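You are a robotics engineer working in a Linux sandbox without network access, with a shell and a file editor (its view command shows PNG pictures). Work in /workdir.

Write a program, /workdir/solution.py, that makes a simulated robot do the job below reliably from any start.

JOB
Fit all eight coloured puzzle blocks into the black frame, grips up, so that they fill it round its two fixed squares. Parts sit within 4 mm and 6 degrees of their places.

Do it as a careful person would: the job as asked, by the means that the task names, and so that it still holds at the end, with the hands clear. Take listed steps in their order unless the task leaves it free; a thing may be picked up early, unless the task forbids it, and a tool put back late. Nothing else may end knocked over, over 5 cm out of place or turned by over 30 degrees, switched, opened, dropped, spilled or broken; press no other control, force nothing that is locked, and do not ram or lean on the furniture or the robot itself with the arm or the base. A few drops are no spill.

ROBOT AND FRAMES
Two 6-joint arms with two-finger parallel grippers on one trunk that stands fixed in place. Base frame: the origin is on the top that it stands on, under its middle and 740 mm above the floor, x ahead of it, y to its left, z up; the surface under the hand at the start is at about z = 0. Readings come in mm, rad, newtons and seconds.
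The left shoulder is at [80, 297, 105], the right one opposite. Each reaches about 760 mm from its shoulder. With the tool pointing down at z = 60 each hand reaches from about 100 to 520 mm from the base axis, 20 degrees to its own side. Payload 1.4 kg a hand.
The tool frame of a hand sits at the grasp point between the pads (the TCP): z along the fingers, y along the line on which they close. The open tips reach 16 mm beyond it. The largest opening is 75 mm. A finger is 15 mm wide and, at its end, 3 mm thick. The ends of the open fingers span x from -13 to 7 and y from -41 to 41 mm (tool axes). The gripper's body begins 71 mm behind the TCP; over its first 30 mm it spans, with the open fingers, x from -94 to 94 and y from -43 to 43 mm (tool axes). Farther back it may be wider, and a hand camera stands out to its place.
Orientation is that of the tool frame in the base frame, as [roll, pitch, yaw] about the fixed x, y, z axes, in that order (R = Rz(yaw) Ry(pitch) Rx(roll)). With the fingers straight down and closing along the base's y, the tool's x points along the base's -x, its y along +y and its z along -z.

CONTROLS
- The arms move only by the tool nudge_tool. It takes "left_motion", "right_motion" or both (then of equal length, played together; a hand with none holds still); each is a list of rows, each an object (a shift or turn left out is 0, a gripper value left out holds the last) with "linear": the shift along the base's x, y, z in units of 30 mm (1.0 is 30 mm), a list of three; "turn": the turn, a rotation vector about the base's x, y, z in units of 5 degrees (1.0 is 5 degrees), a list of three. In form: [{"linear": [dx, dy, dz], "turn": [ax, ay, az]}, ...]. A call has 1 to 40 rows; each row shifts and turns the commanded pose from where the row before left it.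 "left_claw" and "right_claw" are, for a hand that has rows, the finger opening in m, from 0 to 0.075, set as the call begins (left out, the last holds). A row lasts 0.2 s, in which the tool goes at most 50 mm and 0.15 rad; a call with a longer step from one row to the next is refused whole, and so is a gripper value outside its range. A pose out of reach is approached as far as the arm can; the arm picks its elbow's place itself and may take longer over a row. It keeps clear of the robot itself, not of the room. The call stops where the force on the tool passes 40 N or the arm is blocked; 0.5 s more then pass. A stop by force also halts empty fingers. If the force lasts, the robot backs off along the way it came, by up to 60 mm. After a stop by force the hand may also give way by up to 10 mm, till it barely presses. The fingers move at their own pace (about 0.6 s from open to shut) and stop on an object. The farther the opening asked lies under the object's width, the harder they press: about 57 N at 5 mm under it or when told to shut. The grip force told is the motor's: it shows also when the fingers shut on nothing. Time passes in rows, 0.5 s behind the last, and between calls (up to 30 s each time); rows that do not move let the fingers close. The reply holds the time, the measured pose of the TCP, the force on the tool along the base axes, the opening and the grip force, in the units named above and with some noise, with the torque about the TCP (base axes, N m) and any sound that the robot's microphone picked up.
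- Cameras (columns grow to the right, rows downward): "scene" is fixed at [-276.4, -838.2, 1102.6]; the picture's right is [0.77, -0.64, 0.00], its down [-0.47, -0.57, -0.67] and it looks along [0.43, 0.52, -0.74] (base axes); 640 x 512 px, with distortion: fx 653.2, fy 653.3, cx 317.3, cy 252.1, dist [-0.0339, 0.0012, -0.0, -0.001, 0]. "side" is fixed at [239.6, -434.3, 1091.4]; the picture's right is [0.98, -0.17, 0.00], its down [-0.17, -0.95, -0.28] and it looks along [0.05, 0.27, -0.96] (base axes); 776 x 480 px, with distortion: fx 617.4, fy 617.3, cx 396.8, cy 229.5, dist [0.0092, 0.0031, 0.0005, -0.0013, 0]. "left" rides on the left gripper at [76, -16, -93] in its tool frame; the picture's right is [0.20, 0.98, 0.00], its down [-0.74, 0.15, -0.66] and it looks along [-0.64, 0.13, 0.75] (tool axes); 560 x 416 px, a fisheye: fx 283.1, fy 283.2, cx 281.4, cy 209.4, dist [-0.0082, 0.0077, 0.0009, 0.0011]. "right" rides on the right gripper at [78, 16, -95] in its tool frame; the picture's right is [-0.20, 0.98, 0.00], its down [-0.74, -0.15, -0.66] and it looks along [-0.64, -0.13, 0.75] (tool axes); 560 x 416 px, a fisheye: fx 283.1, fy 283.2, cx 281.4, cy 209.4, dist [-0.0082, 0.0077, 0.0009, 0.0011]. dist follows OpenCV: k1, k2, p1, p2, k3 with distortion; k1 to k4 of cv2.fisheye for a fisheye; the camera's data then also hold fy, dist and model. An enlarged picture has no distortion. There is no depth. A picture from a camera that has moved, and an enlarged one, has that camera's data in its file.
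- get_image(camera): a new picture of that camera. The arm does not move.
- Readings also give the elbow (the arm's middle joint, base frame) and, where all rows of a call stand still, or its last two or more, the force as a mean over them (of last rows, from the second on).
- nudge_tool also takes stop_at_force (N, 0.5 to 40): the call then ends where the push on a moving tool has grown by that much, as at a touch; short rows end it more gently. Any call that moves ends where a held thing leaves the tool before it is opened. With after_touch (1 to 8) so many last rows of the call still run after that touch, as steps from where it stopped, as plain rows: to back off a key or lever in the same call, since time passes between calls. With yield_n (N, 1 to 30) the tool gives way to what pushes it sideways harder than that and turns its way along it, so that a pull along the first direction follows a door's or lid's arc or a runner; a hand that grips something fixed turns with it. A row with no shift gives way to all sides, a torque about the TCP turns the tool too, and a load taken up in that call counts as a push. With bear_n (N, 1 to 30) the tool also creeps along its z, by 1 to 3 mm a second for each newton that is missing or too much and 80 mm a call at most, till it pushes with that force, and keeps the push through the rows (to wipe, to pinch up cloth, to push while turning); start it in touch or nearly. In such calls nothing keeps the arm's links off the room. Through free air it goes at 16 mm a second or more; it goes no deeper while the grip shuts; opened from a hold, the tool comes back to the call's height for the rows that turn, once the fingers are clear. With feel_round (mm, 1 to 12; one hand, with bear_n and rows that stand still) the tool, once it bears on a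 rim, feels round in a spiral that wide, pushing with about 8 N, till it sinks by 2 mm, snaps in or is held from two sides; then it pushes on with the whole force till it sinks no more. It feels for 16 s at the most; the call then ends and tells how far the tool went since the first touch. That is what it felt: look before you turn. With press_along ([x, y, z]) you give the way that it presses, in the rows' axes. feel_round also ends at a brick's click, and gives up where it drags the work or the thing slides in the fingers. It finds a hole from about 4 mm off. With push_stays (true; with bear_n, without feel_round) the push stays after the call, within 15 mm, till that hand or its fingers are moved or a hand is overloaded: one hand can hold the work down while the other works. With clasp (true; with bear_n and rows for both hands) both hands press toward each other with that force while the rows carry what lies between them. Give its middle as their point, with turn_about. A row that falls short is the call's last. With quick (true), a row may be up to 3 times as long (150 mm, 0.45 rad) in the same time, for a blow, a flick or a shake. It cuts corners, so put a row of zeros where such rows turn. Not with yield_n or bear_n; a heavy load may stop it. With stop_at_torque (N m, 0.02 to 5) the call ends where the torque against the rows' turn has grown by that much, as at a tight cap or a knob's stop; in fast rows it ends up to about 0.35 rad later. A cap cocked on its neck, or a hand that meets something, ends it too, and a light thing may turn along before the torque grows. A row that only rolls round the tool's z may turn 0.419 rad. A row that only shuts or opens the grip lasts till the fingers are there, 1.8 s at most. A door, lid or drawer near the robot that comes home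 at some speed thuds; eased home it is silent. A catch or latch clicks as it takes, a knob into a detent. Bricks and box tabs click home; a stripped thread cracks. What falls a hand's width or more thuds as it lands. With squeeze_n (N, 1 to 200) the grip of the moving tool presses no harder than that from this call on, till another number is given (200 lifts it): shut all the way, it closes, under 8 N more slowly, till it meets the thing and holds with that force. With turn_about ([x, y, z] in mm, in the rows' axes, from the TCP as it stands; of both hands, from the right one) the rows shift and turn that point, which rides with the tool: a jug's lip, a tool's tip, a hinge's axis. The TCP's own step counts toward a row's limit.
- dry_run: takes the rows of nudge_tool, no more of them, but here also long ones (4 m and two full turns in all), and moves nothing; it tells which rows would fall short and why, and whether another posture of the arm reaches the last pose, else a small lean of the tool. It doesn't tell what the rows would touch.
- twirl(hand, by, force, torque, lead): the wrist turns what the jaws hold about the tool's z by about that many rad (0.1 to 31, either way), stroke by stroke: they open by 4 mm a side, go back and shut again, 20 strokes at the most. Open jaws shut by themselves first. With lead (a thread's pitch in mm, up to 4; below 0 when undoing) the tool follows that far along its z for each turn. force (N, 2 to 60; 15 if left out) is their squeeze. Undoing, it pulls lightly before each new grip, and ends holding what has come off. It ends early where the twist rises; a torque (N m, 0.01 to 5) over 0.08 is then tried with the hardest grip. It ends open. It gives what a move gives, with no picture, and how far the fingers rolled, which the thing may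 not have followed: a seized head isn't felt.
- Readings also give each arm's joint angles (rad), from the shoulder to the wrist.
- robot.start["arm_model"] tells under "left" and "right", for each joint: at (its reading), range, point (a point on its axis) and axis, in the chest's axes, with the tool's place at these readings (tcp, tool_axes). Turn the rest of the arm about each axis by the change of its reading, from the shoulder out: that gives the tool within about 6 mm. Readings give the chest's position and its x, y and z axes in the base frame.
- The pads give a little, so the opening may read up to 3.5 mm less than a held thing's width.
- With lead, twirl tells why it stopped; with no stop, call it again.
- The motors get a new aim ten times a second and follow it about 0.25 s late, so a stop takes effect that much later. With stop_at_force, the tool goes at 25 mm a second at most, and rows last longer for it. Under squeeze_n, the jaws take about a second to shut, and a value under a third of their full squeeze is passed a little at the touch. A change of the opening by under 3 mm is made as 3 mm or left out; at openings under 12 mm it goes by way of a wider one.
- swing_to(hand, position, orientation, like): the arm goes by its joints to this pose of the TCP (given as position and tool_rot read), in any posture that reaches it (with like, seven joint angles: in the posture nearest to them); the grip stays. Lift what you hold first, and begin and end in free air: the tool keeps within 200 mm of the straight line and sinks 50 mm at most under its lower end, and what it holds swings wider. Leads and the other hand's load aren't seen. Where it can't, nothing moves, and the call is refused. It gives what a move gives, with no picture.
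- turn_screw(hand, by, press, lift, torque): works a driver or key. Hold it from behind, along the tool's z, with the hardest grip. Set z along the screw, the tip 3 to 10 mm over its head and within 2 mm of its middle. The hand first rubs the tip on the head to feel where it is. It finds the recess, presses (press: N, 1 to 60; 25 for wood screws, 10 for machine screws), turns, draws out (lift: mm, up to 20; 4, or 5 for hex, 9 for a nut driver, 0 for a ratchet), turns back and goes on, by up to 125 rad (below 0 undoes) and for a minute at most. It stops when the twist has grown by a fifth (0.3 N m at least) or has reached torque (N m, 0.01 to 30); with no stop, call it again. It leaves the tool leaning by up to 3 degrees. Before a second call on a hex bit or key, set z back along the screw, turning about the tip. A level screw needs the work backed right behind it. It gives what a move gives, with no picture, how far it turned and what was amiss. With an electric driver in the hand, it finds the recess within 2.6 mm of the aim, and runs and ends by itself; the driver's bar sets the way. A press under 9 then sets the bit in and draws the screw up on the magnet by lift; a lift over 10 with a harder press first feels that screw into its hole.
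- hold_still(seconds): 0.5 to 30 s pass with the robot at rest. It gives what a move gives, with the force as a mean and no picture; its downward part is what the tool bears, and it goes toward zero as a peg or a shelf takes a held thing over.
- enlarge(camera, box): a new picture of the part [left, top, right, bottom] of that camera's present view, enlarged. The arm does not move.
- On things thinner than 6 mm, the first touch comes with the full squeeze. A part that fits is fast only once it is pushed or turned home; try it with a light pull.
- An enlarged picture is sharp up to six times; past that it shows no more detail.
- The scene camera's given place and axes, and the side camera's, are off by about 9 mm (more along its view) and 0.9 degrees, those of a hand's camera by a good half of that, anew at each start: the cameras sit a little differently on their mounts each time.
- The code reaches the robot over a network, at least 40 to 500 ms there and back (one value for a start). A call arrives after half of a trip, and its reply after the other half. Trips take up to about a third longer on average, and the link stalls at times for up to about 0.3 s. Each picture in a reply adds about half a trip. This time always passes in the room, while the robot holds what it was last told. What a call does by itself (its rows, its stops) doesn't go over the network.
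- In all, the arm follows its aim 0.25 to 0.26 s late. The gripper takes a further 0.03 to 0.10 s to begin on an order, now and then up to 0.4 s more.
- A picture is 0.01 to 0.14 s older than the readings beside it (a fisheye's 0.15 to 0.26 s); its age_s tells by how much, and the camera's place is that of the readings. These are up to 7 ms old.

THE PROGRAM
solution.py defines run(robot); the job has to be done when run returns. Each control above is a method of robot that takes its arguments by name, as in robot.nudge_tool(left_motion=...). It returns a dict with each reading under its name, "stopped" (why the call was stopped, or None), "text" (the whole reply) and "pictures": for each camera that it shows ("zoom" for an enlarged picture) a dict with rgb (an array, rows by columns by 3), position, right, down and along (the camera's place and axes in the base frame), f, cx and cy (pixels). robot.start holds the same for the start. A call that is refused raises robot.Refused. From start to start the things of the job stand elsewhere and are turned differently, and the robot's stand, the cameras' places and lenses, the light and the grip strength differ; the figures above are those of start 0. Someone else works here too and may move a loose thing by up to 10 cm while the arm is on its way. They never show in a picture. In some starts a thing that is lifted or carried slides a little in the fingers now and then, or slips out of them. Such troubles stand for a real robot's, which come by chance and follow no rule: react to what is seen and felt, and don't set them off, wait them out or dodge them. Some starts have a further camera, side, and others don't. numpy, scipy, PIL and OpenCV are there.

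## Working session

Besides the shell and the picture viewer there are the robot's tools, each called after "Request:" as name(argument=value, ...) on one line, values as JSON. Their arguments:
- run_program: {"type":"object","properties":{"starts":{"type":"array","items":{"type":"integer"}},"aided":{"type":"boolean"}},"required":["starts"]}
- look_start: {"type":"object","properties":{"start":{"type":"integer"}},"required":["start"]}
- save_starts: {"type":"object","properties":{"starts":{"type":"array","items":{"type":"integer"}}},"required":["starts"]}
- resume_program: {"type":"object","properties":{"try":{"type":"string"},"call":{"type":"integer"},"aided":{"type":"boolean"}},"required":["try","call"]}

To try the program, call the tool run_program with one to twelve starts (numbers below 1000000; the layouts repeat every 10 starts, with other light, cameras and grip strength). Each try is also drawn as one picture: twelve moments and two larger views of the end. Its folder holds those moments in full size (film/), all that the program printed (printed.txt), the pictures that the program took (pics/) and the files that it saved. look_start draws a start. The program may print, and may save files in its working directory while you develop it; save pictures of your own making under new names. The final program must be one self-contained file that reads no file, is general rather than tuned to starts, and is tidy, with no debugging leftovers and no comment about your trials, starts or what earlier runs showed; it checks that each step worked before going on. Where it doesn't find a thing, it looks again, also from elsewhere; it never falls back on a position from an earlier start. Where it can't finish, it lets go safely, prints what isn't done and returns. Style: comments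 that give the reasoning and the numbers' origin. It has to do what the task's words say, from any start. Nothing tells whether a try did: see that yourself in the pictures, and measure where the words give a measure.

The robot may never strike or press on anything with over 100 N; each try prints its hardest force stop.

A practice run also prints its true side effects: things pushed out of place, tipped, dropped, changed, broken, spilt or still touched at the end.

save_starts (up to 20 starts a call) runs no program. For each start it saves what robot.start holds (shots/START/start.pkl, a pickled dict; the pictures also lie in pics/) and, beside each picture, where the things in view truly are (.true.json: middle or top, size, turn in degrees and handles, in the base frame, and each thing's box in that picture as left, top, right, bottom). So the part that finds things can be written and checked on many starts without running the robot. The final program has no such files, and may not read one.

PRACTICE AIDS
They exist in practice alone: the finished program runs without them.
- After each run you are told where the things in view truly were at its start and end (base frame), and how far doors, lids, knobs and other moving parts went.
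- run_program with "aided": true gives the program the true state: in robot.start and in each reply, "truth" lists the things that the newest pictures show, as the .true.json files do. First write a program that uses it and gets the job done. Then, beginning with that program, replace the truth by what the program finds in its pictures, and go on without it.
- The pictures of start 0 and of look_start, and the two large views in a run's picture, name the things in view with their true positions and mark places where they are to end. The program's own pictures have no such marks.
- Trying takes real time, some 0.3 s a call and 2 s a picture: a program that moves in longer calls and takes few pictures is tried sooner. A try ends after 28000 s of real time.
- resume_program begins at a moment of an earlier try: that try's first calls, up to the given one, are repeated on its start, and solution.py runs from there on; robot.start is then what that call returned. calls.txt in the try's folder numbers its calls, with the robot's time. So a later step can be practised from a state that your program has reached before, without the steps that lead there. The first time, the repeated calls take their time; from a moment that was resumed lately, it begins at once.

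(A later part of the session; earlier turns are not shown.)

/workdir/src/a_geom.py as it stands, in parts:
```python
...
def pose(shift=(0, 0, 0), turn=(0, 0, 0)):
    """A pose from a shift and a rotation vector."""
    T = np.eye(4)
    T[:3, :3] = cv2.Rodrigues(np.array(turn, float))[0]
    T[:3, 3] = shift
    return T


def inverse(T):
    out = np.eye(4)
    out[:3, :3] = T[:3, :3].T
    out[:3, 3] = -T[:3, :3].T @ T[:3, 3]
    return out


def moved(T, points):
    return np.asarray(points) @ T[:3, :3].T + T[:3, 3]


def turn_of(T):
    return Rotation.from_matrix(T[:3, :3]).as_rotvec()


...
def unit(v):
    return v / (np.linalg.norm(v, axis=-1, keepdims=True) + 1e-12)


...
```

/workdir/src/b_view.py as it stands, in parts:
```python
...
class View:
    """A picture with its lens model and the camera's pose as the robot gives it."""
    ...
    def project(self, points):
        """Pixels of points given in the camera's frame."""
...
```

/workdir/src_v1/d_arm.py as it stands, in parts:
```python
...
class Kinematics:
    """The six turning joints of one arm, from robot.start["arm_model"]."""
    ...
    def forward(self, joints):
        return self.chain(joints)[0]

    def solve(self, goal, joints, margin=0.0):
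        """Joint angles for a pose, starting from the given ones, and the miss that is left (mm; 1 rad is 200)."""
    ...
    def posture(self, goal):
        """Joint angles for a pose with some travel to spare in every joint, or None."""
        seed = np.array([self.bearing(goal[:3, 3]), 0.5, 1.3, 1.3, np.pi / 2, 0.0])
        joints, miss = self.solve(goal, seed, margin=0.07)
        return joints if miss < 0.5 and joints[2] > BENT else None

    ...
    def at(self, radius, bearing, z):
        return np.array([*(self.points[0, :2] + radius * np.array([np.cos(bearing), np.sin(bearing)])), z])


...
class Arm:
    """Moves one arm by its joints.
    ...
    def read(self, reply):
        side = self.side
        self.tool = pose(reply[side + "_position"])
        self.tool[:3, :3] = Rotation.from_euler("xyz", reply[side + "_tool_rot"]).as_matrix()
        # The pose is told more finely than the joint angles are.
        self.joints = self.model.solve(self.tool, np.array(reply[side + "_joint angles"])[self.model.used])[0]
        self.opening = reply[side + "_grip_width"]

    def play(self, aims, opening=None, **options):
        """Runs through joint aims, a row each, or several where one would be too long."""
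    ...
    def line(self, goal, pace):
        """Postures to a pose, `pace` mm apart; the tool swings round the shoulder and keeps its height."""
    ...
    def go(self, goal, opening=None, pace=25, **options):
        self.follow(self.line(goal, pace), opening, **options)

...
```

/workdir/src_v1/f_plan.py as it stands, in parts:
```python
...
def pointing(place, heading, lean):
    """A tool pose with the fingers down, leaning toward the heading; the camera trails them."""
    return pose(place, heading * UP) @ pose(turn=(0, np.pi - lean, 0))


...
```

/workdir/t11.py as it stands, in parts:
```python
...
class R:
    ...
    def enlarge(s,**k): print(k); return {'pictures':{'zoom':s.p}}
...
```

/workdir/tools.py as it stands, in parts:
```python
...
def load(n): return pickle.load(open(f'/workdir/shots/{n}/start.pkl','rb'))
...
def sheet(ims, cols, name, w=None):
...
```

```bash
cd /workdir && cat src/e_eye.py src/f_plan.py debug.py build.sh fr.py t21.py dev.py tools.py; ls runs
```

```text
# ---------------------------------------------------------------- the hand's camera
TIP_X, TIP_Y, TIP_Z = 5.5, 1.5, 16.0  # a fingertip's corner nearest the camera; y from the pad outward
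# Cuts through a finger, as the camera shows it: z, x of its back, y of its inner and outer face.
FINGER = [(16, -5.5, 0, 2.8), (0, -20, 0, 5.3), (-13, -30, 0.7, 7.4), (-33, -45, 2, 15.8),
          (-54, -60, 3.5, 24.5), (-66, -66, 4, 24.5)]
LENS_RIM = 0.97  # rad off its axis, the fisheye's picture turns black


class Eye:
    """The camera on a hand. Its pictures come placed by the arm's reading, with the hand masked out."""

    def __init__(self, robot, arm):
        self.robot, self.arm = robot, arm
        self.lens = View(robot.start["pictures"][arm.side])
        self.mount = inverse(arm.tool) @ self.lens.pose

    def look(self, points=None, margin=8):
        """The whole picture, or an enlarged one of the given points."""
        camera = self.arm.tool @ self.mount
        if points is None:
            view = View(self.robot.get_image(camera=self.arm.side)["pictures"][self.arm.side])
            pixels = np.moveaxis(np.indices(view.size), 0, -1).transpose(1, 0, 2)
            view.masked[np.linalg.norm((pixels - view.centre) / view.focal, axis=2) > LENS_RIM] = 1
        else:
            pixels = self.lens.project(moved(inverse(camera), np.reshape(points, (-1, 3))))
            low = np.clip(pixels.min(0) - margin, 0, self.lens.size - 60)
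            high = np.clip(pixels.max(0) + margin, low + 60, self.lens.size)
            box = [int(x) for x in (*low, *high)]
            view = View(self.robot.enlarge(camera=self.arm.side, box=box)["pictures"]["zoom"])
        view.pose = camera
        self.mask(view)
        return view

    def mask(self, view):
        half, spare, pieces = self.arm.opening / 2, 0.9, []
        for side in (-1, 1):
            cuts = [[(x, side * (half + y), z + spare) for x in (back - spare, TIP_X + spare)
                     for y in (inner - spare, outer + spare)] for z, back, inner, outer in FINGER]
            pieces += [a + b for a, b in zip(cuts, cuts[1:])]
        pieces += [list(itertools.product((-60, 9), (y, y + 10), (-61, -110))) for y in range(-60, 60, 10)]
        for piece in pieces:
            points = moved(inverse(self.mount), piece)
            points[:, 2] = np.maximum(points[:, 2], 8)
            cv2.fillConvexPoly(view.masked, cv2.convexHull(np.int32(view.project(points) * 4)), 1, shift=2)

    def calibrate(self):
        """Shifts the camera's mount till the fingertips are where it sees them. Needs a light ground."""
        half = self.arm.opening / 2 + TIP_Y
        view = self.look(moved(self.arm.tool, list(itertools.product([TIP_X], (-half - 22, half + 22), (-15, 45)))))
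        grain = 0.1
        y, z = np.meshgrid(np.arange(-half - 20, half + 20, grain), np.arange(45, -8, -grain))
        pixels = view.project(moved(inverse(self.mount), np.dstack([np.full_like(y, TIP_X), y, z])))
        light = sample(cv2.GaussianBlur(view.rgb.max(2), (0, 0), 0.6), pixels)
        labels = cv2.connectedComponents(np.uint8(light < np.mean(np.percentile(light, [2, 60]))))[1]
        seen = []
        for label in set(labels[-1]) - {0, *labels[0], *labels[:, 0], *labels[:, -1]}:
            rows, columns = np.nonzero(labels == label)
            depth = (rows - rows.min()) * grain
            if depth.max() > 5 and np.ptp(columns[depth < 4]) * grain < 9:  # as slim as a fingertip
                column = round(columns[depth < 1.5].mean())
                seen.append((column, pixels[rows.min(), column]))
        if len(seen) != 2:
            return False
        seen = np.array([pixel for _, pixel in sorted(seen, key=lambda tip: tip[0])])
        tips = np.array([[TIP_X, -half, TIP_Z], [TIP_X, half, TIP_Z]])
        fit = least_squares(lambda shift: (view.project(moved(inverse(self.mount), tips - shift)) - seen).ravel(),
                            np.zeros(3))
        if np.abs(fit.fun).max() > 2.5 or np.linalg.norm(fit.x) > 25:
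            return False
        self.mount = pose(fit.x) @ self.mount
        return True


# ---------------------------------------------------------------- the puzzle
def turned(cells, quarters):
    for _ in range(quarters % 4):
        cells = [(-y, x) for x, y in cells]
    return cells


def exact_cover(free, names):
    """For each block its grip's cell, quarter turns and cells, so that together they fill the free cells."""
    if not names:
        return None if free else {}
    first = min(free)
    for name, quarters in itertools.product(names, range(4)):
        shape = turned(SHAPES[name], quarters)
        x, y = np.subtract(first, min(shape))
        cells = {(x + dx, y + dy) for dx, dy in shape}
        rest = exact_cover(free - cells, [n for n in names if n != name]) if cells <= free else None
        if rest is not None:
            return {name: ((x, y), quarters, cells), **rest}
    return None


class Puzzle:
    """The places of the blocks in the frame, and the room that is left between them."""

    def __init__(self, fixed, cover):
        self.solid = frame_solid(fixed)
        self.places = {name: pose([*cell_centre(cell), 0], quarters * np.pi / 2 * UP)
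                       for name, (cell, quarters, _) in cover.items()}
        self.middles = {name: cell_centre(list(cells)).mean(0) for name, (_, _, cells) in cover.items()}
        owners = {cell: name for name, (_, _, cells) in cover.items() for cell in cells}
        # One row for each end of each cell side on a block's outline: the block, its neighbour, where, which way.
        self.joins = [(name, owners.get((x + dx, y + dy)), cell_centre((x + dx / 2 + end * dy, y + dy / 2 + end * dx)), (dx, dy))
                      for (x, y), name in owners.items() for dx, dy in ((1, 0), (0, 1), (-1, 0), (0, -1))
                      for end in (-0.47, 0.47) if owners.get((x + dx, y + dy)) != name]

    def offset(self, name, at):
        """How far a block is from its place: x and y of its middle, and its turn."""
        shift, middle = at @ inverse(self.places[name]), np.r_[self.middles[name], 0]
        return np.r_[(moved(shift, middle) - middle)[:2], yaw_of(shift)]

    def shifted(self, name, offset, z):
        middle = np.r_[self.middles[name], 0]
        return pose(middle + [*offset[:2], z], offset[2] * UP) @ pose(-middle) @ self.places[name]

    def gaps(self, offsets):
        """The gap in mm at each join, for the given offsets of all blocks."""
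        def shift(name, point):
            if name is None:
                return np.zeros(2)
            (x, y), offset = point - self.middles[name], offsets[name]
            return offset[:2] + offset[2] * np.array([-y, x])
        return np.array([2 * GAP + (shift(other, point) - shift(name, point)) @ way
                         for name, other, point, way in self.joins])

    def best_offset(self, name, placed):
        """The offset that leaves the most room for this block and for those still to come."""
        known = {other: self.offset(other, at) for other, at in placed.items() if other != name}
        free = [other for other in self.places if other not in known]
        scale = np.tile([1, 1, 1 / 30], len(free))

        def gaps(x):
            return self.gaps({**known, **dict(zip(free, (x * scale).reshape(-1, 3)))})
        base = gaps(0 * scale)
        slopes = np.array([gaps(x) - base for x in np.eye(len(scale))]).T
        x = least_squares(lambda x: np.exp(np.minimum(-(base + slopes @ x) / 0.8, 20)), 0 * scale).x
        return (x * scale).reshape(-1, 3)[free.index(name)]

    def room(self, name, at, placed):
        """The narrowest gap between a block and the frame or the placed blocks."""
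        offsets = {other: np.zeros(3) for other in self.places}
        offsets.update({other: self.offset(other, T) for other, T in {**placed, name: at}.items()})
        counts = [own == name and (other is None or other in placed) for own, other, _, _ in self.joins]
        return self.gaps(offsets)[counts].min(initial=2 * GAP)


# ---------------------------------------------------------------- holding a block
PAD = np.array([-1.0, 0.0, 9.5])  # the middle of the pads' last 13 mm, in the tool's frame


def pointing(place, heading, lean):
    """A tool pose with the fingers down, leaning toward the heading; the camera trails them."""
    return pose(place, heading * UP) @ pose(turn=(0, np.pi - lean, 0))


def hold_pose(heading, lean):
    """The tool's pose in the frame of a block whose grip it holds, the tips 3.5 mm over the block's body."""
    height = THICK + 3.5 + 6.5 * (np.cos(lean) + np.sin(abs(lean)))
    return pointing(height * UP, heading, lean) @ pose(-PAD)


def backed(tool, distance):
    return tool @ pose(-distance * UP)


import pickle, traceback, os, time
np.set_printoptions(precision=2,suppress=True,linewidth=190)
LOG=[]; NV=[0]
def overlay(view,bodies,camera=None,z=1.0,gamma=.7):
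    camera=view.pose if camera is None else camera
    im=cv2.resize((255*(view.rgb/255)**gamma).astype(np.uint8),None,fx=z,fy=z,interpolation=cv2.INTER_CUBIC)
    m=cv2.resize(view.masked,im.shape[1::-1],interpolation=cv2.INTER_NEAREST)
    cv2.drawContours(im,cv2.findContours(m,cv2.RETR_LIST,cv2.CHAIN_APPROX_NONE)[0],-1,(0,255,255),1)
    for b in bodies:
        i,px,n,rim=visible_edges(view,camera,b,bodies,0)
        for u,r in zip(px,rim): cv2.circle(im,tuple(int(round(x)) for x in (u+.5)*z-.5),1,(255,0,255) if r else (255,255,0),-1)
    return im
def note(*w):
    if len(w)>1 and isinstance(w[1],View):
        tag,v,B,cam=w; NV[0]+=1; os.makedirs('ov',exist_ok=True)
        cv2.imwrite(f'ov/{NV[0]:03d}.jpg',overlay(v,B,cam)[...,::-1])
        d={k:x for k,x in v.__dict__.items() if k!='maps'}; d['rgb']=cv2.imencode('.png',v.rgb.astype(np.uint8))[1]; d['masked']=cv2.imencode('.png',v.masked)[1]
        pickle.dump((tag,d,[(b.solid.name,b.at,b.expected,b.held,b.seen,b.matched) for b in B],cam),open(f'ov/{NV[0]:03d}.pkl','wb'))
        print(f'   [{NV[0]}]',tag,' '.join(f'{b.solid.name[:3]} {b.support:.2f}/{b.seen}' for b in B))
    else: print(*[f'{x:.2f}' if isinstance(x,float) else x for x in w])
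class Logged:
    def __init__(s,robot): s.r=robot; s.start=robot.start; s.Refused=robot.Refused; s.n=0
    def __getattr__(s,n):
        def f(**kw):
            r=getattr(s.r,n)(**kw); s.n+=1
            LOG.append((n,kw,{k:v for k,v in r.items() if k not in('pictures','text')}))
            if r.get('stopped'): print('STOPPED',s.n,r['stopped'])
            if 'sound' in r['text'].lower() or 'heard' in r['text'].lower(): print('SOUND',s.n,[l for l in r['text'].splitlines() if 'sound' in l.lower() or 'heard' in l.lower()])
            return r
        return f
_run=run
def run(robot):
    try: _run(Logged(robot))
    except Exception: traceback.print_exc(file=__import__('sys').stdout)
    finally: pickle.dump(LOG,open('log.pkl','wb'))
cd /workdir; cat src/[a-y]_*.py debug.py > solution.py
from dev import *
def series(run):
    L=pickle.load(open(f'/workdir/runs/{run}/log.pkl','rb')); st=load(int(run.split('start')[1])%20)
    class R: start=st
    arm=Arm(R,'right'); M=arm.model; cmd=M.forward(arm.joints); aim=arm.joints.copy(); out=[]
    for i,(n,kw,r) in enumerate(L,1):
        if n!='nudge_tool': continue
        aims=[aim]
        for row in kw['right_motion']:
            c=pose(turn=np.radians(np.array(row['turn'])*5))@cmd; c[:3,3]=cmd[:3,3]+30*np.array(row['linear']); cmd=c
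            aim,miss=M.solve(cmd,aim); aims.append(aim)
        before=arm.joints; arm.read(r)
        if r['stopped']: cmd=M.forward(arm.joints); aim=arm.joints.copy(); continue
        out.append((i,before,arm.joints.copy(),np.array(aims),arm.opening))
    return M,out
if __name__=='__main__':
  W,H=600,330; ims=[]
  for run in ('009_start4','009_start3','009_start1','008_start8'):
    M,S=series(run)
    for j in (1,2,3):
        im=np.full((H,W,3),255,np.uint8)
        for y in range(-60,61,20): cv2.line(im,(0,int(H/2-y*2.5)),(W,int(H/2-y*2.5)),(200,200,200) if y else (0,0,0))
        X=[];Y=[];Sg=[]
        for i,q0,q,aims,op in S:
            if run=='009_start4' and i>530: break
            d=q[j]-q0[j]; last=aims[-1][j]-aims[max(-5,-len(aims))][j]; 
            if abs(d)>.008 and last*d>0 and (np.diff(aims[-5:,j])*np.sign(d)>-1e-4).all():
                T,p,a=M.chain(q); lever=np.cross(a[j],(T@pose((0,0,-70)))[:3,3]-p[j])[2]*-1
                e=1000*(aims[-1][j]-q[j]); X.append(lever);Y.append(e);Sg.append(np.sign(d))
                cv2.circle(im,(int(lever*.8+100),int(H/2-e*2.5)),2,(255,0,0) if d>0 else (0,0,255),-1)
        X,Y,Sg=map(np.array,(X,Y,Sg)); A=np.c_[np.ones_like(X),X/400,Sg,Sg*X/400]; c=np.linalg.lstsq(A,Y,rcond=None)[0]
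        print(run,j,len(X),c.round(1),np.median(np.abs(Y-A@c)).round(1),np.std(Y-A@c).round(1))
        cv2.putText(im,f'{run} j{j+1}',(5,15),0,.5,(0,0,0)); ims.append(im)
  sheet(ims,3,'view/s.png')
from dev import *
import sys
run=sys.argv[1]; a,b=int(sys.argv[2]),int(sys.argv[3])
L=pickle.load(open(f'runs/{run}/log.pkl','rb')); st=load(int(run.split('start')[1])%20)
class R: start=st
arm=Arm(R,'right'); M=arm.model; cmd=M.forward(arm.joints); aim=arm.joints.copy()
np.set_printoptions(precision=1,suppress=True,linewidth=200)
for i,(n,kw,r) in enumerate(L,1):
    if n!='nudge_tool':
        if a<=i<=b: print(i,n)
        continue
    for row in kw['right_motion']:
        c=pose(turn=np.radians(np.array(row['turn'])*5))@cmd; c[:3,3]=cmd[:3,3]+30*np.array(row['linear']); cmd=c
        aim,miss=M.solve(cmd,aim)
    before=arm.joints; arm.read(r)
    if r['stopped']: cmd=M.forward(arm.joints); aim=arm.joints.copy()
    if a<=i<=b: print(i,len(kw['right_motion']),'moved',1000*(arm.joints-before),'aim-q',1000*(aim-arm.joints),arm.tool[:3,3],'F',np.array(r['right_force']),('q %s'%np.round(arm.joints,2).tolist()) if len(sys.argv)>4 else '','miss %.0f'%miss if miss>1 else '')
import os
os.environ['OMP_NUM_THREADS']=os.environ['OPENBLAS_NUM_THREADS']='1'
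import glob, time
from tools import *
for _f in sorted(glob.glob('/workdir/src/[a-y]_*.py')): exec(compile(open(_f).read(),_f,'exec'))
np.set_printoptions(precision=3,suppress=True,linewidth=170)
def overlay(view,bodies,camera=None,z=1.5,gamma=.7):
    camera=view.pose if camera is None else camera
    im=cv2.resize((255*(view.rgb/255)**gamma).astype(np.uint8),None,fx=z,fy=z,interpolation=cv2.INTER_CUBIC)
    m=cv2.resize(view.masked,im.shape[1::-1],interpolation=cv2.INTER_NEAREST)
    cv2.drawContours(im,cv2.findContours(m,cv2.RETR_LIST,cv2.CHAIN_APPROX_NONE)[0],-1,(0,255,255),1)
    for b in bodies:
        i,px,n,rim=visible_edges(view,camera,b,bodies,0)
        for u,r in zip(px,rim): cv2.circle(im,tuple(int(round(x)) for x in (u+.5)*z-.5),1,(255,0,255) if r else (255,255,0),-1)
    return im
def ov(run,n):
    f=glob.glob(f'/workdir/runs/{run:03d}_*/ov/{n:03d}.pkl')[0]; tag,d,B,cam=pickle.load(open(f,'rb'))
    v=View.__new__(View); v.__dict__.update(d); v.maps={}; v.rgb=cv2.imdecode(d['rgb'],-1).astype(np.float32); v.masked=cv2.imdecode(d['masked'],-1)
    return tag,v,B,cam
def fixed_of(run):
    import re
    t=open(glob.glob(f'/workdir/runs/{run:03d}_*/printed.txt')[0]).read(); m=re.findall(r'squares (\[.*?\])',t); return eval(m[-1]) if m else []
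def bodies_of(run,B): return [Body(BLOCKS[n] if n!='frame' else frame_solid(fixed_of(run)),at,None,h) for n,at,ex,h,s,m in B]
def show(run,ns,z=1.5,cols=2,name='view/s.png'):
    ims=[]
    for n in ns:
        tag,v,B,cam=ov(run,n); ims.append(overlay(v,bodies_of(run,B),cam,z))
    sheet(ims,cols,name)
import pickle, json, numpy as np, cv2
def load(n): return pickle.load(open(f'/workdir/shots/{n}/start.pkl','rb'))
def truth(n):
    import glob
    out={}
    for f in glob.glob(f'/workdir/shots/{n}/pics/*.true.json'):
        for t in json.load(open(f))['things']:
            out[(t['name'],tuple(t['centre']))]=t
    return list(out.values())
def sheet(ims, cols, name, w=None):
    H=max(i.shape[0] for i in ims); W=max(i.shape[1] for i in ims)
    rows=(len(ims)+cols-1)//cols
    o=np.zeros((rows*H,cols*W,3),np.uint8)
    for k,i in enumerate(ims):
        r,c=divmod(k,cols); o[r*H:r*H+i.shape[0],c*W:c*W+i.shape[1]]=i
    if w: o=cv2.resize(o,(w,int(o.shape[0]*w/o.shape[1])),interpolation=cv2.INTER_AREA)
    cv2.imwrite(name,o[...,::-1])
002_start2
003_start6
004_start5
005_start15
006_start6
007_start8
008_start8
009_start1
009_start3
009_start4
```

```bash
cd /workdir && python3 - <<'E'
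from dev import *
import sys
for run in ('009_start1','009_start3','009_start4'):
    L=pickle.load(open(f'runs/{run}/log.pkl','rb')); st=load(int(run.split('start')[1])%20)
    class R: start=st
    arm=Arm(R,'right'); M=arm.model; cmd=M.forward(arm.joints); aim=arm.joints.copy()
    if run.endswith('1'): print(M.low,M.high,M.points,M.axes,M.zero)
    np.set_printoptions(precision=0,suppress=True,linewidth=200)
    last=np.zeros(6)
    print(run)
    for i,(n,kw,r) in enumerate(L,1):
        if n!='nudge_tool': continue
        worst=0; lim=9
        for row in kw['right_motion']:
            c=pose(turn=np.radians(np.array(row['turn'])*5))@cmd; c[:3,3]=cmd[:3,3]+30*np.array(row['linear']); cmd=c
            aim,miss=M.solve(cmd,aim); worst=max(worst,miss); lim=min(lim,(aim-M.low).min(),(M.high-aim).min())
        arm.read(r)
        if r['stopped']: cmd=M.forward(arm.joints); aim=arm.joints.copy(); print(i,'STOP',r['stopped'][:80])
        e=1000*(aim-arm.joints)
        if np.abs(e-last).max()>62 or lim<0.005: print(i,len(kw['right_motion']),e,'lim %.3f'%lim,'miss %.1f'%worst,np.round(arm.joints,2).tolist())
        last=e
        if i>400: break
E
```

```text
[-2.583 -1.536  0.035 -1.536  0.035 -2.059] [3.019 2.059 3.054 1.536 3.107 2.059] [[  59.9 -300.    64. ]
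 [  79.9 -299.8  104.9]
 [ 195.3 -298.5  342.4]
 [ 446.9 -295.9  360.4]
 [ 485.1 -295.5  285.7]
 [ 445.  -295.5  251.1]] [[ 0.     0.     1.   ]
 [-0.011  1.     0.   ]
 [-0.011  1.     0.   ]
 [-0.011  1.     0.   ]
 [-1.    -0.011  0.017]
 [-0.017  0.01  -1.   ]] [ 0.011  0.452  1.287  1.419  1.56  -0.002]
009_start1
34 8 [ -9. -41.  24. -19. -12.  13.] lim 0.105 miss 0.0 [0.1, 0.74, 1.03, 1.36, 1.55, 0.83]
89 20 [ 47. -22.  42. -31.   2. -60.] lim 0.111 miss 0.0 [1.29, -0.46, 2.39, 1.19, 1.56, -0.98]
252 28 [ 14. -20.  67. -34.   8. -89.] lim 0.170 miss 0.0 [0.32, 0.65, 1.08, 1.37, 1.56, -0.53]
009_start3
305 13 [ -7.  18.  32. -27. -16. -23.] lim 0.208 miss 0.0 [1.08, 0.83, 0.82, 1.18, 1.37, -0.62]
325 40 [-11. -22.  20.   8.  12.  21.] lim 0.231 miss 0.0 [0.4, 0.24, 1.65, 1.24, 1.76, 1.26]
009_start4
162 9 [  1.  52. -73.  48.   2.  -2.] lim 0.090 miss 0.0 [-0.13, 0.51, 1.05, 1.4, 1.58, 0.01]
178 22 [ -1. -28.   0.  -8. -10. -24.] lim 0.117 miss 0.0 [0.2, 0.72, 1.01, 1.35, 1.49, -0.54]
371 24 [ -5. -27.  14. -22.   9.  15.] lim 0.010 miss 0.0 [0.27, 0.53, 1.26, 1.36, 1.63, 1.09]
```

```bash
cd /workdir && python3 t21.py 009_start1 76 112 q | cut -c1-210; python3 t21.py 009_start1 240 262 q | cut -c1-210
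```

```text
76 13 moved [ 522.8 -928.7  945.9  -16.8   26.5 -825.8] aim-q [ 12.9  -9.   20.6   5.5  12.2 -12.7] [ 206.5 -195.   154.2] F [ 1.5 -0.2  1.1] q [0.62, -0.19, 1.88, 1.44, 1.57, 0.0] 
77 get_image
78 enlarge
79 30 moved [  166.1  -540.    658.   -369.4   -46.7 -1620.1] aim-q [ -8.3  -6.4  16.8 -15.3 -13.2 -19.8] [ 200.  -210.6   69.8] F [-0.6  1.2  1.6] q [0.78, -0.73, 2.54, 1.07, 1.52, -1.62] 
80 enlarge
81 5 moved [ 0.3  1.8  0.3  0.   0.3 -3. ] aim-q [ 0.8  4.   3.4 -3.8 -1.3 -0.5] [ 200.  -210.6   69.5] F [-0.1  0.2  0.7] q [0.78, -0.73, 2.54, 1.07, 1.52, -1.62] 
82 5 moved [  -3.8   27.1 -113.3  107.5   -2.8   -4. ] aim-q [  5.    8.8 -22.3  16.5   1.8   0.6] [ 199.7 -211.1   94.5] F [-0.7 -0.2 -2. ] q [0.78, -0.7, 2.42, 1.17, 1.52, -1.62] 
83 20 moved [ -512.4  1004.1 -1061.    123.9    52.   1611.5] aim-q [ -3.8  18.9 -19.9  19.7  10.1  21.4] [ 395.  -208.5  149.8] F [-2.2 -0.7 -2. ] q [0.27, 0.3, 1.36, 1.3, 1.57, -0.01] 
84 get_image
85 enlarge
86 10 moved [ 343.4 -481.5  517.5  136.9   -5.8   22.2] aim-q [ 11.  -13.   18.7  13.1   5.8   5.7] [ 207.1 -195.   152. ] F [0.8 0.3 1.7] q [0.61, -0.18, 1.88, 1.43, 1.56, 0.01] 
87 get_image
88 enlarge
89 20 moved [ 682.  -283.   508.8 -247.6   -2.9 -986.7] aim-q [ 47.  -22.4  42.2 -31.5   1.5 -59.5] [ 130.4 -180.    70.9] F [0.9 0.5 0.4] q [1.29, -0.46, 2.39, 1.19, 1.56, -0.98] 
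90 4 moved [ 18.2  -6.1  13.3 -10.4   2.1  -5.8] aim-q [ 39.2 -19.4  39.3 -30.3  10.  -64.2] [ 128.5 -179.5   68.4] F [0.7 1.1 1. ] q [1.31, -0.47, 2.4, 1.18, 1.56, -0.98] 
91 4 moved [  9.6   3.8   6.7  -2.9  -1.6 -10.5] aim-q [ 39.1  -4.2  38.7 -31.1   1.2 -64.1] [ 127.1 -179.7   66.3] F [ 0.9 -0.6  0.6] q [1.32, -0.47, 2.41, 1.17, 1.56, -0.99] 
92 enlarge
93 5 moved [ 40.   43.1 -23.1 -14.9 -17.6  35. ] aim-q [ 43.6  -3.9   8.9 -33.6  -6.3 -32.7] [ 120.  -169.4   65.7] F [ 0.8 -1.2 -0.5] q [1.36, -0.42, 2.39, 1.16, 1.54, -0.96] 
94 4 moved [  4.6 -21.2  14.1  -4.6   3.  -19.1] aim-q [ 43.6 -26.3  42.9 -31.4  13.  -58.8] [ 120.1 -170.6   65. ] F [0.2 0.7 0.4] q [1.37, -0.44, 2.4, 1.15, 1.55, -0.98] 
95 8 moved [   4.3   45.   124.1 -156.    -0.4   -4.1] aim-q [ 46.3   3.9  38.7 -36.7  14.5 -53.6] [ 119.2 -172.2   28.6] F [0.2 0.8 0.7] q [1.37, -0.4, 2.52, 1.0, 1.55, -0.98] 
96 3 moved [  0.5 -23.6  -5.7  -3.5   5.3   5.5] aim-q [ 48.2  -7.2   3.4 -35.9  10.4 -22. ] [ 120.7 -168.2   32.8] F [ 0.7 -0.8  0. ] q [1.37, -0.42, 2.52, 0.99, 1.55, -0.98] 
97 3 moved [ 7.9 29.8  3.8 -0.9 -5.2 -0.1] aim-q [ 42.5   1.2  39.7 -35.9  -6.  -59.1] [ 118.2 -170.7   28.2] F [0.5 0.  0.8] q [1.38, -0.39, 2.52, 0.99, 1.55, -0.98] 
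98 3 moved [-17.9 -11.    1.2   1.8   4.1  -3.8] aim-q [ 27.4 -18.5  18.5 -18.9  10.6 -57.2] [ 121.3 -171.8   29.4] F [-0.3  0.2  0. ] q [1.36, -0.4, 2.52, 1.0, 1.55, -0.98] 
99 3 moved [26.7 -0.3 -4.1 -5.3 -1.9  1. ] aim-q [ 35.8  -5.2   3.4 -32.9  -7.6 -40.1] [ 118.  -167.6   30.2] F [ 0.5 -0.8 -0.9] q [1.39, -0.4, 2.52, 0.99, 1.55, -0.98] 
100 enlarge
101 3 moved [-25.3   3.9  10.    3.8  -2.3  -1.8] aim-q [ 24.    4.3  33.3 -18.2   3.  -58.3] [ 120.1 -173.3   27.5] F [-1.   0.1  1.4] q [1.36, -0.4, 2.53, 0.99, 1.55, -0.98] 
102 3 moved [  8.6  -6.8 -11.9  -4.3   3.4   1.2] aim-q [ 42.  -14.7   5.  -32.9  -0.4 -41.9] [ 120.6 -167.7   31. ] F [-0.6 -0.4 -0.4] q [1.37, -0.41, 2.52, 0.99, 1.55, -0.98] 
103 3 moved [-5.7  9.6 11.   0.2 -3.1 -1.3] aim-q [ 24.2   1.9  31.5 -13.7  -6.9 -58.8] [ 120.  -172.1   27.3] F [-1.2  0.7  2.8] q [1.36, -0.4, 2.53, 0.99, 1.55, -0.98] 
104 3 moved [ 10.2  -4.4 -10.6   0.6   3.6  -0.5] aim-q [ 37.8 -18.6   5.  -14.2  -0.6 -40.5] [ 120.  -168.1   30.3] F [ 0.7  0.1 -1.8] q [1.37, -0.4, 2.52, 0.99, 1.55, -0.98] 
105 3 moved [-5.9 -1.   1.4  1.7 -3.8  3.1] aim-q [ 20.3  -6.5  38.3 -15.9  -6.3 -43.6] [ 119.9 -169.2   30. ] F [-0.8  0.6  1.3] q [1.37, -0.4, 2.52, 0.99, 1.55, -0.98] 
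106 enlarge
107 5 moved [-2.  -0.4 -0.   1.1  0.8 -2. ] aim-q [ 32.5  -6.8  20.4 -15.8   1.9 -38.1] [ 120.3 -169.5   30.1] F [-0.3  0.6  0.2] q [1.37, -0.4, 2.52, 0.99, 1.55, -0.98] 
108 7 moved [  -1.9  -42.3 -189.3  233.6    1.    -4. ] aim-q [ 32.4 -21.9   8.1   1.1   1.6 -36.1] [ 120.9 -169.2   82.8] F [ 0.7  0.  -0.7] q [1.36, -0.45, 2.33, 1.23, 1.55, -0.98] 
109 enlarge
110 38 moved [-1326.2   976.  -1059.1    83.6    12.2  1759.4] aim-q [  0.3  18.9   0.2  -1.6   4.2 -54.7] [ 439.7 -252.8   94.2] F [-2.5  0.2 -1.6] q [0.04, 0.53, 1.27, 1.31, 1.56, 0.78] 
111 enlarge
112 7 moved [-26.1  -3.1 106.5 -83.2 -12.7 -15.8] aim-q [ -3.2 -32.8  34.4 -36.1 -13.2 -93. ] [ 433.6 -261.2   69.5] F [ 3.9  0.1 -1. ] q [0.01, 0.53, 1.38, 1.23, 1.55, 0.76] 
240 enlarge
241 36 moved [-161.1  -26.   359.7 -188.7  -23.1 2005. ] aim-q [  1.5 -21.3  39.9 -40.4  -6.9 -68.1] [ 401.8 -334.5   78.2] F [ 1.8 -0.3  0.6] q [-0.23, 0.17, 1.83, 1.09, 1.55, 2.0] 
242 4 moved [-20.   13.6   3.3   0.3   2.8 -15.6] aim-q [-14.3  13.3   1.1  -9.   11.5 -98.3] [ 399.  -341.    72.8] F [-1.7  1.5 -0.4] q [-0.25, 0.18, 1.84, 1.09, 1.55, 1.99] 
243 3 moved [-5.4  0.5 -6.4  0.9  1.1 -0.2] aim-q [-12.8  14.3   0.3  -8.7  12.3 -98.9] [ 400.3 -343.4   74.3] F [-2.   0.3 -0.2] q [-0.25, 0.18, 1.83, 1.1, 1.55, 1.99] 
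244 enlarge
245 4 moved [-12.3 -24.8  31.6  -9.1  -9.1 -14.1] aim-q [-14.5 -26.3  35.7 -38.1  -5.4 -96.2] [ 393.6 -344.1   74.2] F [ 2.4 -0.2  0.7] q [-0.27, 0.16, 1.86, 1.09, 1.54, 1.97] 
246 7 moved [   4.4   33.8  101.2 -136.8    2.2   13.4] aim-q [ -3.2  21.8  28.5 -36.4  12.6 -68.4] [ 394.  -343.3   39.9] F [ 0.8 -0.7  0.8] q [-0.26, 0.19, 1.96, 0.95, 1.54, 1.99] 
247 3 moved [-3.3  3.9 -1.6  0.8  1.9 -1.5] aim-q [ -14.    22.2   -6.6   -5.9    1.7 -106.3] [ 393.8 -344.7   39. ] F [-1.7  0.1 -0.8] q [-0.27, 0.2, 1.96, 0.95, 1.54, 1.99] 
248 enlarge
249 5 moved [ 4.9 -2.   0.8 -1.5 -1.   1. ] aim-q [ -4.2   0.3  13.  -20.6   3.8 -85.6] [ 394.3 -343.    39.5] F [0.2 0.1 0. ] q [-0.26, 0.2, 1.96, 0.95, 1.54, 1.99] 
250 7 moved [   0.7  -52.7 -151.5  194.5   -2.3    0.1] aim-q [ -0.  -18.8  -7.6   2.6   5.1 -84.8] [ 395.5 -342.7   92.1] F [ 0.3  0.8 -2.4] q [-0.26, 0.14, 1.81, 1.14, 1.54, 1.99] 
251 enlarge
252 28 moved [  582.2   508.2  -736.5   225.7    18.2 -2515.7] aim-q [ 14.  -20.4  67.4 -33.5   7.6 -89.3] [ 449.9 -191.4   94.3] F [-3.4 -1.3 -1.4] q [0.32, 0.65, 1.08, 1.37, 1.56, -0.53] 
253 enlarge
254 6 moved [ -5.6  36.6   6.3 -39.7  -3.4  10.4] aim-q [  5.7  -7.   79.1 -51.4  -9.5 -61.6] [ 457.1 -190.4   77.5] F [ 1.  -0.1 -0.1] q [0.32, 0.69, 1.08, 1.33, 1.56, -0.52] 
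255 4 moved [ 5.5 -2.6 13.3 -7.5 -1.7 -1.6] aim-q [ 14.4 -47.   76.2 -49.8  -8.7 -76.4] [ 455.3 -188.4   75.3] F [2.4 0.2 1.4] q [0.32, 0.68, 1.1, 1.32, 1.55, -0.52] 
256 4 moved [-5.3 -0.2 12.1 -1.2  1.5  1.5] aim-q [  5.6 -54.7  74.5 -50.6  -1.1 -61.1] [ 453.5 -191.5   72.7] F [ 3.4  1.5 -0.6] q [0.32, 0.68, 1.11, 1.32, 1.56, -0.52] 
257 3 moved [ 6.   0.4  5.4 -1.8  0.9 -1.1] aim-q [ 13.7 -63.   78.7 -50.2  -2.1 -76.4] [ 452.1 -189.6   71.3] F [3.4 2.  0. ] q [0.32, 0.69, 1.11, 1.32, 1.56, -0.52] 
258 3 moved [-5.3 -3.2  5.3  1.6 -2.4  2.6] aim-q [  4.6 -67.8  80.3 -36.1  -8.7 -62.1] [ 451.  -191.7   71.4] F [ 2.6  0.  -0.4] q [0.32, 0.68, 1.12, 1.32, 1.55, -0.52] 
259 enlarge
260 6 moved [ -1.1 -16.6  83.6 -74.4  -1.  -10. ] aim-q [  0.9 -65.   82.7 -59.1 -12.4 -88.8] [ 449.5 -192.9   57. ] F [3.3 0.9 0.2] q [0.32, 0.67, 1.2, 1.25, 1.55, -0.53] 
261 3 moved [ -0.8 -10.6  17.4 -16.7  -6.8   6.4] aim-q [  1.7 -55.9  68.6 -47.3  -7.6 -59.6] [ 449.1 -191.9   56.6] F [3.  1.6 0.2] q [0.32, 0.65, 1.22, 1.23, 1.55, -0.52] 
262 enlarge
```

```bash
cd /workdir && cat > e5.py <<'E'

def run(robot):
    np.set_printoptions(precision=1,suppress=True,linewidth=190)
    class Spy:
        def __init__(s): s.start=robot.start; s.Refused=robot.Refused
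        def __getattr__(s,n):
            def f(**kw):
                r=getattr(robot,n)(**kw); s.last=r; return r
            return f
    R=Spy(); arm=Arm(R,'right'); M=arm.model
    def show(tag): print(tag,'aim-q',1000*(arm.aim-arm.joints),arm.tool[:3,3],[l[:200] for l in R.last['text'].splitlines() if not l.startswith(('left_','right_','chest'))])
    arm.go(pointing(M.at(330,0.3,170),0.3,0)); show('up')
    print(R.last.keys())
    # profile pictures
    cam=View(robot.start['pictures']['scene'])
    import pickle; out=[]
    for heading,lean,q in ((-0.6,0.0,0),(0.9,0,0),(0.3,0.9,0)):
        arm.go(pointing(M.at(380,0.3,190),heading,lean),32); 
        px=cam.project(moved(inverse(cam.pose)@arm.tool,[(0,0,-70)]))[0]
        r=robot.enlarge(camera='scene',box=[int(px[0]-80),int(px[1]-80),int(px[0]+80),int(px[1]+80)]); out.append((r['pictures']['zoom'],arm.tool.copy()))
    # sideways lean so that the scene camera sees the profile
    for side in (1,-1):
        y=-cam.pose[:3,2]*side; z=unit(np.cross(y,[0.6,-0.75,0])); z*= -1 if z[2]>0 else 1
        T=np.eye(4); T[:3,:3]=np.c_[np.cross(y,z),y,z]; T[:3,3]=M.at(430,0.3,190)
        if M.posture(T) is None: print('no',side); continue
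        arm.go(T,32)
        px=cam.project(moved(inverse(cam.pose)@arm.tool,[(0,0,-70)]))[0]
        r=robot.enlarge(camera='scene',box=[int(px[0]-80),int(px[1]-80),int(px[0]+80),int(px[1]+80)]); out.append((r['pictures']['zoom'],arm.tool.copy()))
    pickle.dump(out,open('hand.pkl','wb'))
    arm.go(pointing(M.at(330,0.3,170),0.3,0)); show('up')
    q=np.array([0.61,-0.18,1.88,1.43,1.56,0.01]); arm.go(M.forward(q)); show('88')
    T=M.forward(np.array([1.31,-0.47,2.4,1.18,1.56,-0.98])); T[2,3]+=25
    P=[M.forward(j) for j in [arm.aim]+arm.line(T,25)]
    rows=[{"linear": ((b[:3, 3] - a[:3, 3]) / 30).round(6).tolist(),"turn": (np.degrees(turn_of(b @ inverse(a))) / 5).round(6).tolist()} for a,b in zip(P,P[1:])]
    d=robot.dry_run(right_motion=rows); print({k:v for k,v in d.items() if k!='pictures'})
    arm.go(T); show('89')
    arm.go(pointing(M.at(330,0.3,170),0.3,0)); show('up')
    for k in range(3):
        goal=pointing(M.at(330+20*k,0.3+.1*k,170+10*k),0.3+.2*k,0); qq=M.posture(goal)
        r=R.swing_to(hand='right',position=goal[:3,3].tolist(),orientation=Rotation.from_matrix(goal[:3,:3]).as_euler('xyz').tolist(),like=np.insert(qq,2,0).tolist()); arm.read(r); arm.aim=qq; arm.centre*=0; show('swing')
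        for s in (1,-1):
            q1=arm.joints+s*.1; arm.play(list(np.linspace(arm.aim,q1,4))+[q1]); show('  move')
    for k in range(2):
        q1=arm.joints+.05*(-1)**k
        try: arm.play([q1,q1],stop_at_force=.5)
        except Stopped as e: print(e)
        show('force')
E
cat src/a_geom.py src/b_view.py src/c_find.py src/d_arm.py src/e_eye.py src/f_plan.py e5.py > solution.py
python3 - <<'E'
import sys; sys.path.insert(0,'/workdir')
from dev import *
M=Kinematics(load(0),'right')
import itertools
for lean in range(0,61,5):
    r=300
    while M.posture(pointing(M.at(r+2,0,38),0,np.radians(lean))) is not None: r+=2
    print(lean,r,M.posture(pointing(M.at(r,0,38),0,np.radians(lean))).round(2))
E
```

```text
0 450 [0.   1.01 0.67 1.46 1.57 0.  ]
5 478 [0.   1.1  0.49 1.46 1.57 0.  ]
10 502 [0.   1.15 0.38 1.44 1.57 0.  ]
15 524 [0.   1.17 0.35 1.36 1.57 0.  ]
20 546 [0.   1.17 0.36 1.26 1.57 0.  ]
25 568 [0.   1.17 0.38 1.16 1.57 0.  ]
30 590 [0.   1.17 0.41 1.04 1.57 0.  ]
35 614 [0.   1.23 0.3  0.99 1.57 0.  ]
40 634 [0.   1.2  0.42 0.83 1.57 0.  ]
45 656 [0.   1.24 0.39 0.73 1.57 0.  ]
50 676 [0.   1.26 0.4  0.61 1.57 0.  ]
55 696 [0.   1.31 0.35 0.52 1.57 0.  ]
60 714 [0.   1.36 0.31 0.43 1.57 0.  ]
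```

Request:
run_program(starts=[1], aided=true)

```text
start 1: the program crashed; ended at 32 s after 12 calls; force stops 0; side effects: none; picture: runs/010_start1/film.png
truly, at the start (base frame, mm): puzzle block middle [285.0, 23.0, 22.0], turned -8.0 degrees; puzzle block middle [500.0, -103.0, 22.0], turned -103.0 degrees; puzzle block middle [389.0, -353.0, 22.0], turned 138.0 degrees; puzzle block middle [193.0, -50.0, 22.0], turned 106.0 degrees; puzzle block middle [600.0, -222.0, 22.0], turned 113.0 degrees; puzzle block middle [515.0, -422.0, 22.0], turned 135.0 degrees; puzzle block middle [222.0, -224.0, 20.0], turned 135.0 degrees; puzzle block middle [677.0, -408.0, 22.0], turned 52.0 degrees; orange t-shirt middle [342.0, 246.0, 35.0], its own corners (two of the hem, then the upper outer ends) [[283.0, 199.0, 2.0], [330.0, 263.0, 2.0], [427.0, 183.0, 1.0], [244.0, 264.0, 1.0]], the middle of its top edge [449.0, 266.0, 2.0], 18% lying open; puzzle frame middle [414.0, -202.0, 16.0], turned -45.0 degrees; puzzle board middle [414.0, -202.0, 7.0], turned -45.0 degrees
truly, at the end (base frame, mm): puzzle block middle [285.0, 23.0, 22.0], turned -8.0 degrees; puzzle block middle [500.0, -103.0, 22.0], turned -103.0 degrees; puzzle block middle [389.0, -353.0, 22.0], turned 138.0 degrees; puzzle block middle [193.0, -50.0, 22.0], turned 106.0 degrees; puzzle block middle [600.0, -222.0, 22.0], turned 113.0 degrees; puzzle block middle [515.0, -422.0, 22.0], turned 135.0 degrees; puzzle block middle [222.0, -224.0, 20.0], turned 135.0 degrees; puzzle block middle [677.0, -408.0, 22.0], turned 52.0 degrees; orange t-shirt middle [342.0, 246.0, 35.0], its own corners (two of the hem, then the upper outer ends) [[283.0, 199.0, 2.0],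 [330.0, 263.0, 2.0], [427.0, 183.0, 1.0], [244.0, 264.0, 1.0]], the middle of its top edge [449.0, 266.0, 2.0], 18% lying open; puzzle frame middle [414.0, -202.0, 16.0], turned -45.0 degrees; puzzle board middle [414.0, -202.0, 7.0], turned -45.0 degrees
: 106.0, 'tilt': 0, 'foot_top_z': [8.0, 36.0]}, {'name': 'puzzle block', 'centre': [600.0, -222.0, 22.0], 'size': [59.0, 59.0, 28.0], 'yaw': 113.0, 'tilt': 0, 'foot_top_z': [8.0, 36.0]}, {'name': 'puzzle block', 'centre': [515.0, -422.0, 22.0], 'size': [79.0, 39.0, 28.0], 'yaw': 135.0, 'tilt': 0, 'foot_top_z': [8.0, 36.0]}, {'name': 'puzzle block', 'centre': [222.0, -224.0, 20.0], 'size': [59.0, 59.0, 28.0], 'yaw': 135.0, 'tilt': 12, 'foot_top_z': [-1.0, 40.0]}, {'name': 'puzzle block', 'centre': [677.0, -408.0, 22.0], 'size': [79.0, 39.0, 28.0], 'yaw': 52.0, 'tilt': 0, 'foot_top_z': [8.0, 36.0]}, {'name': 'orange t-shirt', 'centre': [342.0, 246.0, 35.0], 'corners': [[259.0, 301.0, 9.0], [236.0, 202.0, 17.0], [434.0, 174.0, 9.0], [462.0, 271.0, 9.0]], 'top_z': 117.0, 'own_corners': [[283.0, 199.0, 2.0], [330.0, 263.0, 2.0], [427.0, 183.0, 1.0], [244.0, 264.0, 1.0]], 'lies_open': 0.18, 'neck': [449.0, 266.0, 2.0]}, {'name': 'puzzle frame', 'centre': [414.0, -202.0, 16.0], 'size': [161.0, 141.0, 16.0], 'yaw': -45.0, 'tilt': 0, 'foot_top_z': [8.0, 24.0]}, {'name': 'puzzle board', 'centre': [414.0, -202.0, 7.0], 'size': [670.0, 280.0, 13.0], 'yaw': -45.0, 'tilt': 0, 'foot_top_z': [0.0, 13.0]}]}
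89 aim-q [  5.2  -1.3  11.4 -17.6   9.5 -20.4] [ 128.1 -179.3   96.1] ['t: 25.6', "right joints allow a turn about the tool's z of: [3.491, -1.047]"]
up aim-q [ -4.1  29.5 -34.7  24.2   7.7  19.4] [ 403.6 -194.5  164. ] ['t: 31.6', "right joints allow a turn about the tool's z of: [2.094, -2.094]"]
Traceback (most recent call last):
  File "solution.py", line 860, in run
    r=R.swing_to(hand='right',position=goal[:3,3].tolist(),orientation=Rotation.from_matrix(goal[:3,:3]).as_euler('xyz').tolist(),like=np.insert(qq,2,0).tolist()); arm.read(r); arm.aim=qq; arm.centre*=0; show('swing')
                                                                                                                                       ~~~~~~~~~^^^^^^^^
IndexError: index 2 is out of bounds for axis 0 with size 1
```

```bash
cd /workdir && cut -c1-700 runs/010_start1/printed.txt | head -20; python3 - <<'E'
import sys; sys.path.insert(0,'/workdir')
from dev import *
out=pickle.load(open('runs/010_start1/hand.pkl','rb')); ims=[]
for pic,T in out:
    v=View(pic); im=(255*(v.rgb/255)**.6).astype(np.uint8).copy(); print(im.shape)
    P=lambda p: tuple(int(x) for x in v.project(moved(inverse(v.pose)@T,[p]))[0])
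    for x in range(-100,121,20): cv2.line(im,P((x,0,20)),P((x,0,-160)),(0,255,255) if x else (255,0,0),1)
    for z in range(20,-161,-20): cv2.line(im,P((-100,0,z)),P((120,0,z)),(0,255,255) if z else (255,0,0),1)
    cv2.circle(im,P((78,16,-95)),4,(255,0,255),-1)
    ims.append(im)
sheet(ims,2,'view/s.png',1500)
E
```

```text
up aim-q [  1.2 -30.2 -11.6  10.3   8.9   8.8] [ 402.1 -193.2  165.7] ['t: 2.2', "right joints allow a turn about the tool's z of: [2.094, -2.094]"]
dict_keys(['stopped', 'text', 't', 'left_position', 'left_tool_rot', 'left_force', 'left_moment', 'left_grip_width', 'left_gripper_force', 'left_joint angles', 'left_elbow', 'right_position', 'right_tool_rot', 'right_force', 'right_moment', 'right_grip_width', 'right_gripper_force', 'right_joint angles', 'right_elbow', "right joints allow a turn about the tool's z of", 'chest position', 'chest axes', 'truth', 'pictures'])
no 1
no -1
up aim-q [ -4.5  24.5 -32.3  23.9  10.5  13.9] [ 404.2 -194.2  163.5] ['t: 17.6', "right joints allow a turn about the tool's z of: [2.094, -2.094]"]
88 aim-q [  9.8  -8.7  11.9   9.9 -10.2 -14.3] [ 207.3 -195.2  155.3] ['t: 20.3', "right joints allow a turn about the tool's z of: [2.269, -2.269]"]
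{'stopped': None, 'text': 'every row is in reach', 'every row is in reach': '', 'truth': [{'name': 'puzzle block', 'centre': [285.0, 23.0, 22.0], 'size': [39.0, 79.0, 28.0], 'yaw': -8.0, 'tilt': 0, 'foot_top_z': [8.0, 36.0]}, {'name': 'puzzle block', 'centre': [500.0, -103.0, 22.0], 'size': [59.0, 59.0, 28.0], 'yaw': -103.0, 'tilt': 0, 'foot_top_z': [8.0, 36.0]}, {'name': 'puzzle block', 'centre': [389.0, -353.0, 22.0], 'size': [59.0, 39.0, 28.0], 'yaw': 138.0, 'tilt': 0, 'foot_top_z': [8.0, 36.0]}, {'name': 'puzzle block', 'centre': [193.0, -50.0, 22.0], 'size': [39.0, 59.0, 28.0], 'yaw': 106.0, 'tilt': 0, 'foot_top_z': [8.0, 36.0]}, {'name': 'puzzle block', 'centre': [600.0, -222.0, 22.0],
89 aim-q [  5.2  -1.3  11.4 -17.6   9.5 -20.4] [ 128.1 -179.3   96.1] ['t: 25.6', "right joints allow a turn about the tool's z of: [3.491, -1.047]"]
up aim-q [ -4.1  29.5 -34.7  24.2   7.7  19.4] [ 403.6 -194.5  164. ] ['t: 31.6', "right joints allow a turn about the tool's z of: [2.094, -2.094]"]
Traceback (most recent call last):
  File "solution.py", line 860, in run
    r=R.swing_to(hand='right',position=goal[:3,3].tolist(),orientation=Rotation.from_matrix(goal[:3,:3]).as_euler('xyz').tolist(),like=np.insert(qq,2,0).tolist()); arm.read(r); arm.aim=qq; arm.centre*=0; show('swing')
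                                                                                                                                       ~~~~~~~~~^^^^^^^^
(512, 640, 3)
(512, 640, 3)
(512, 640, 3)
```

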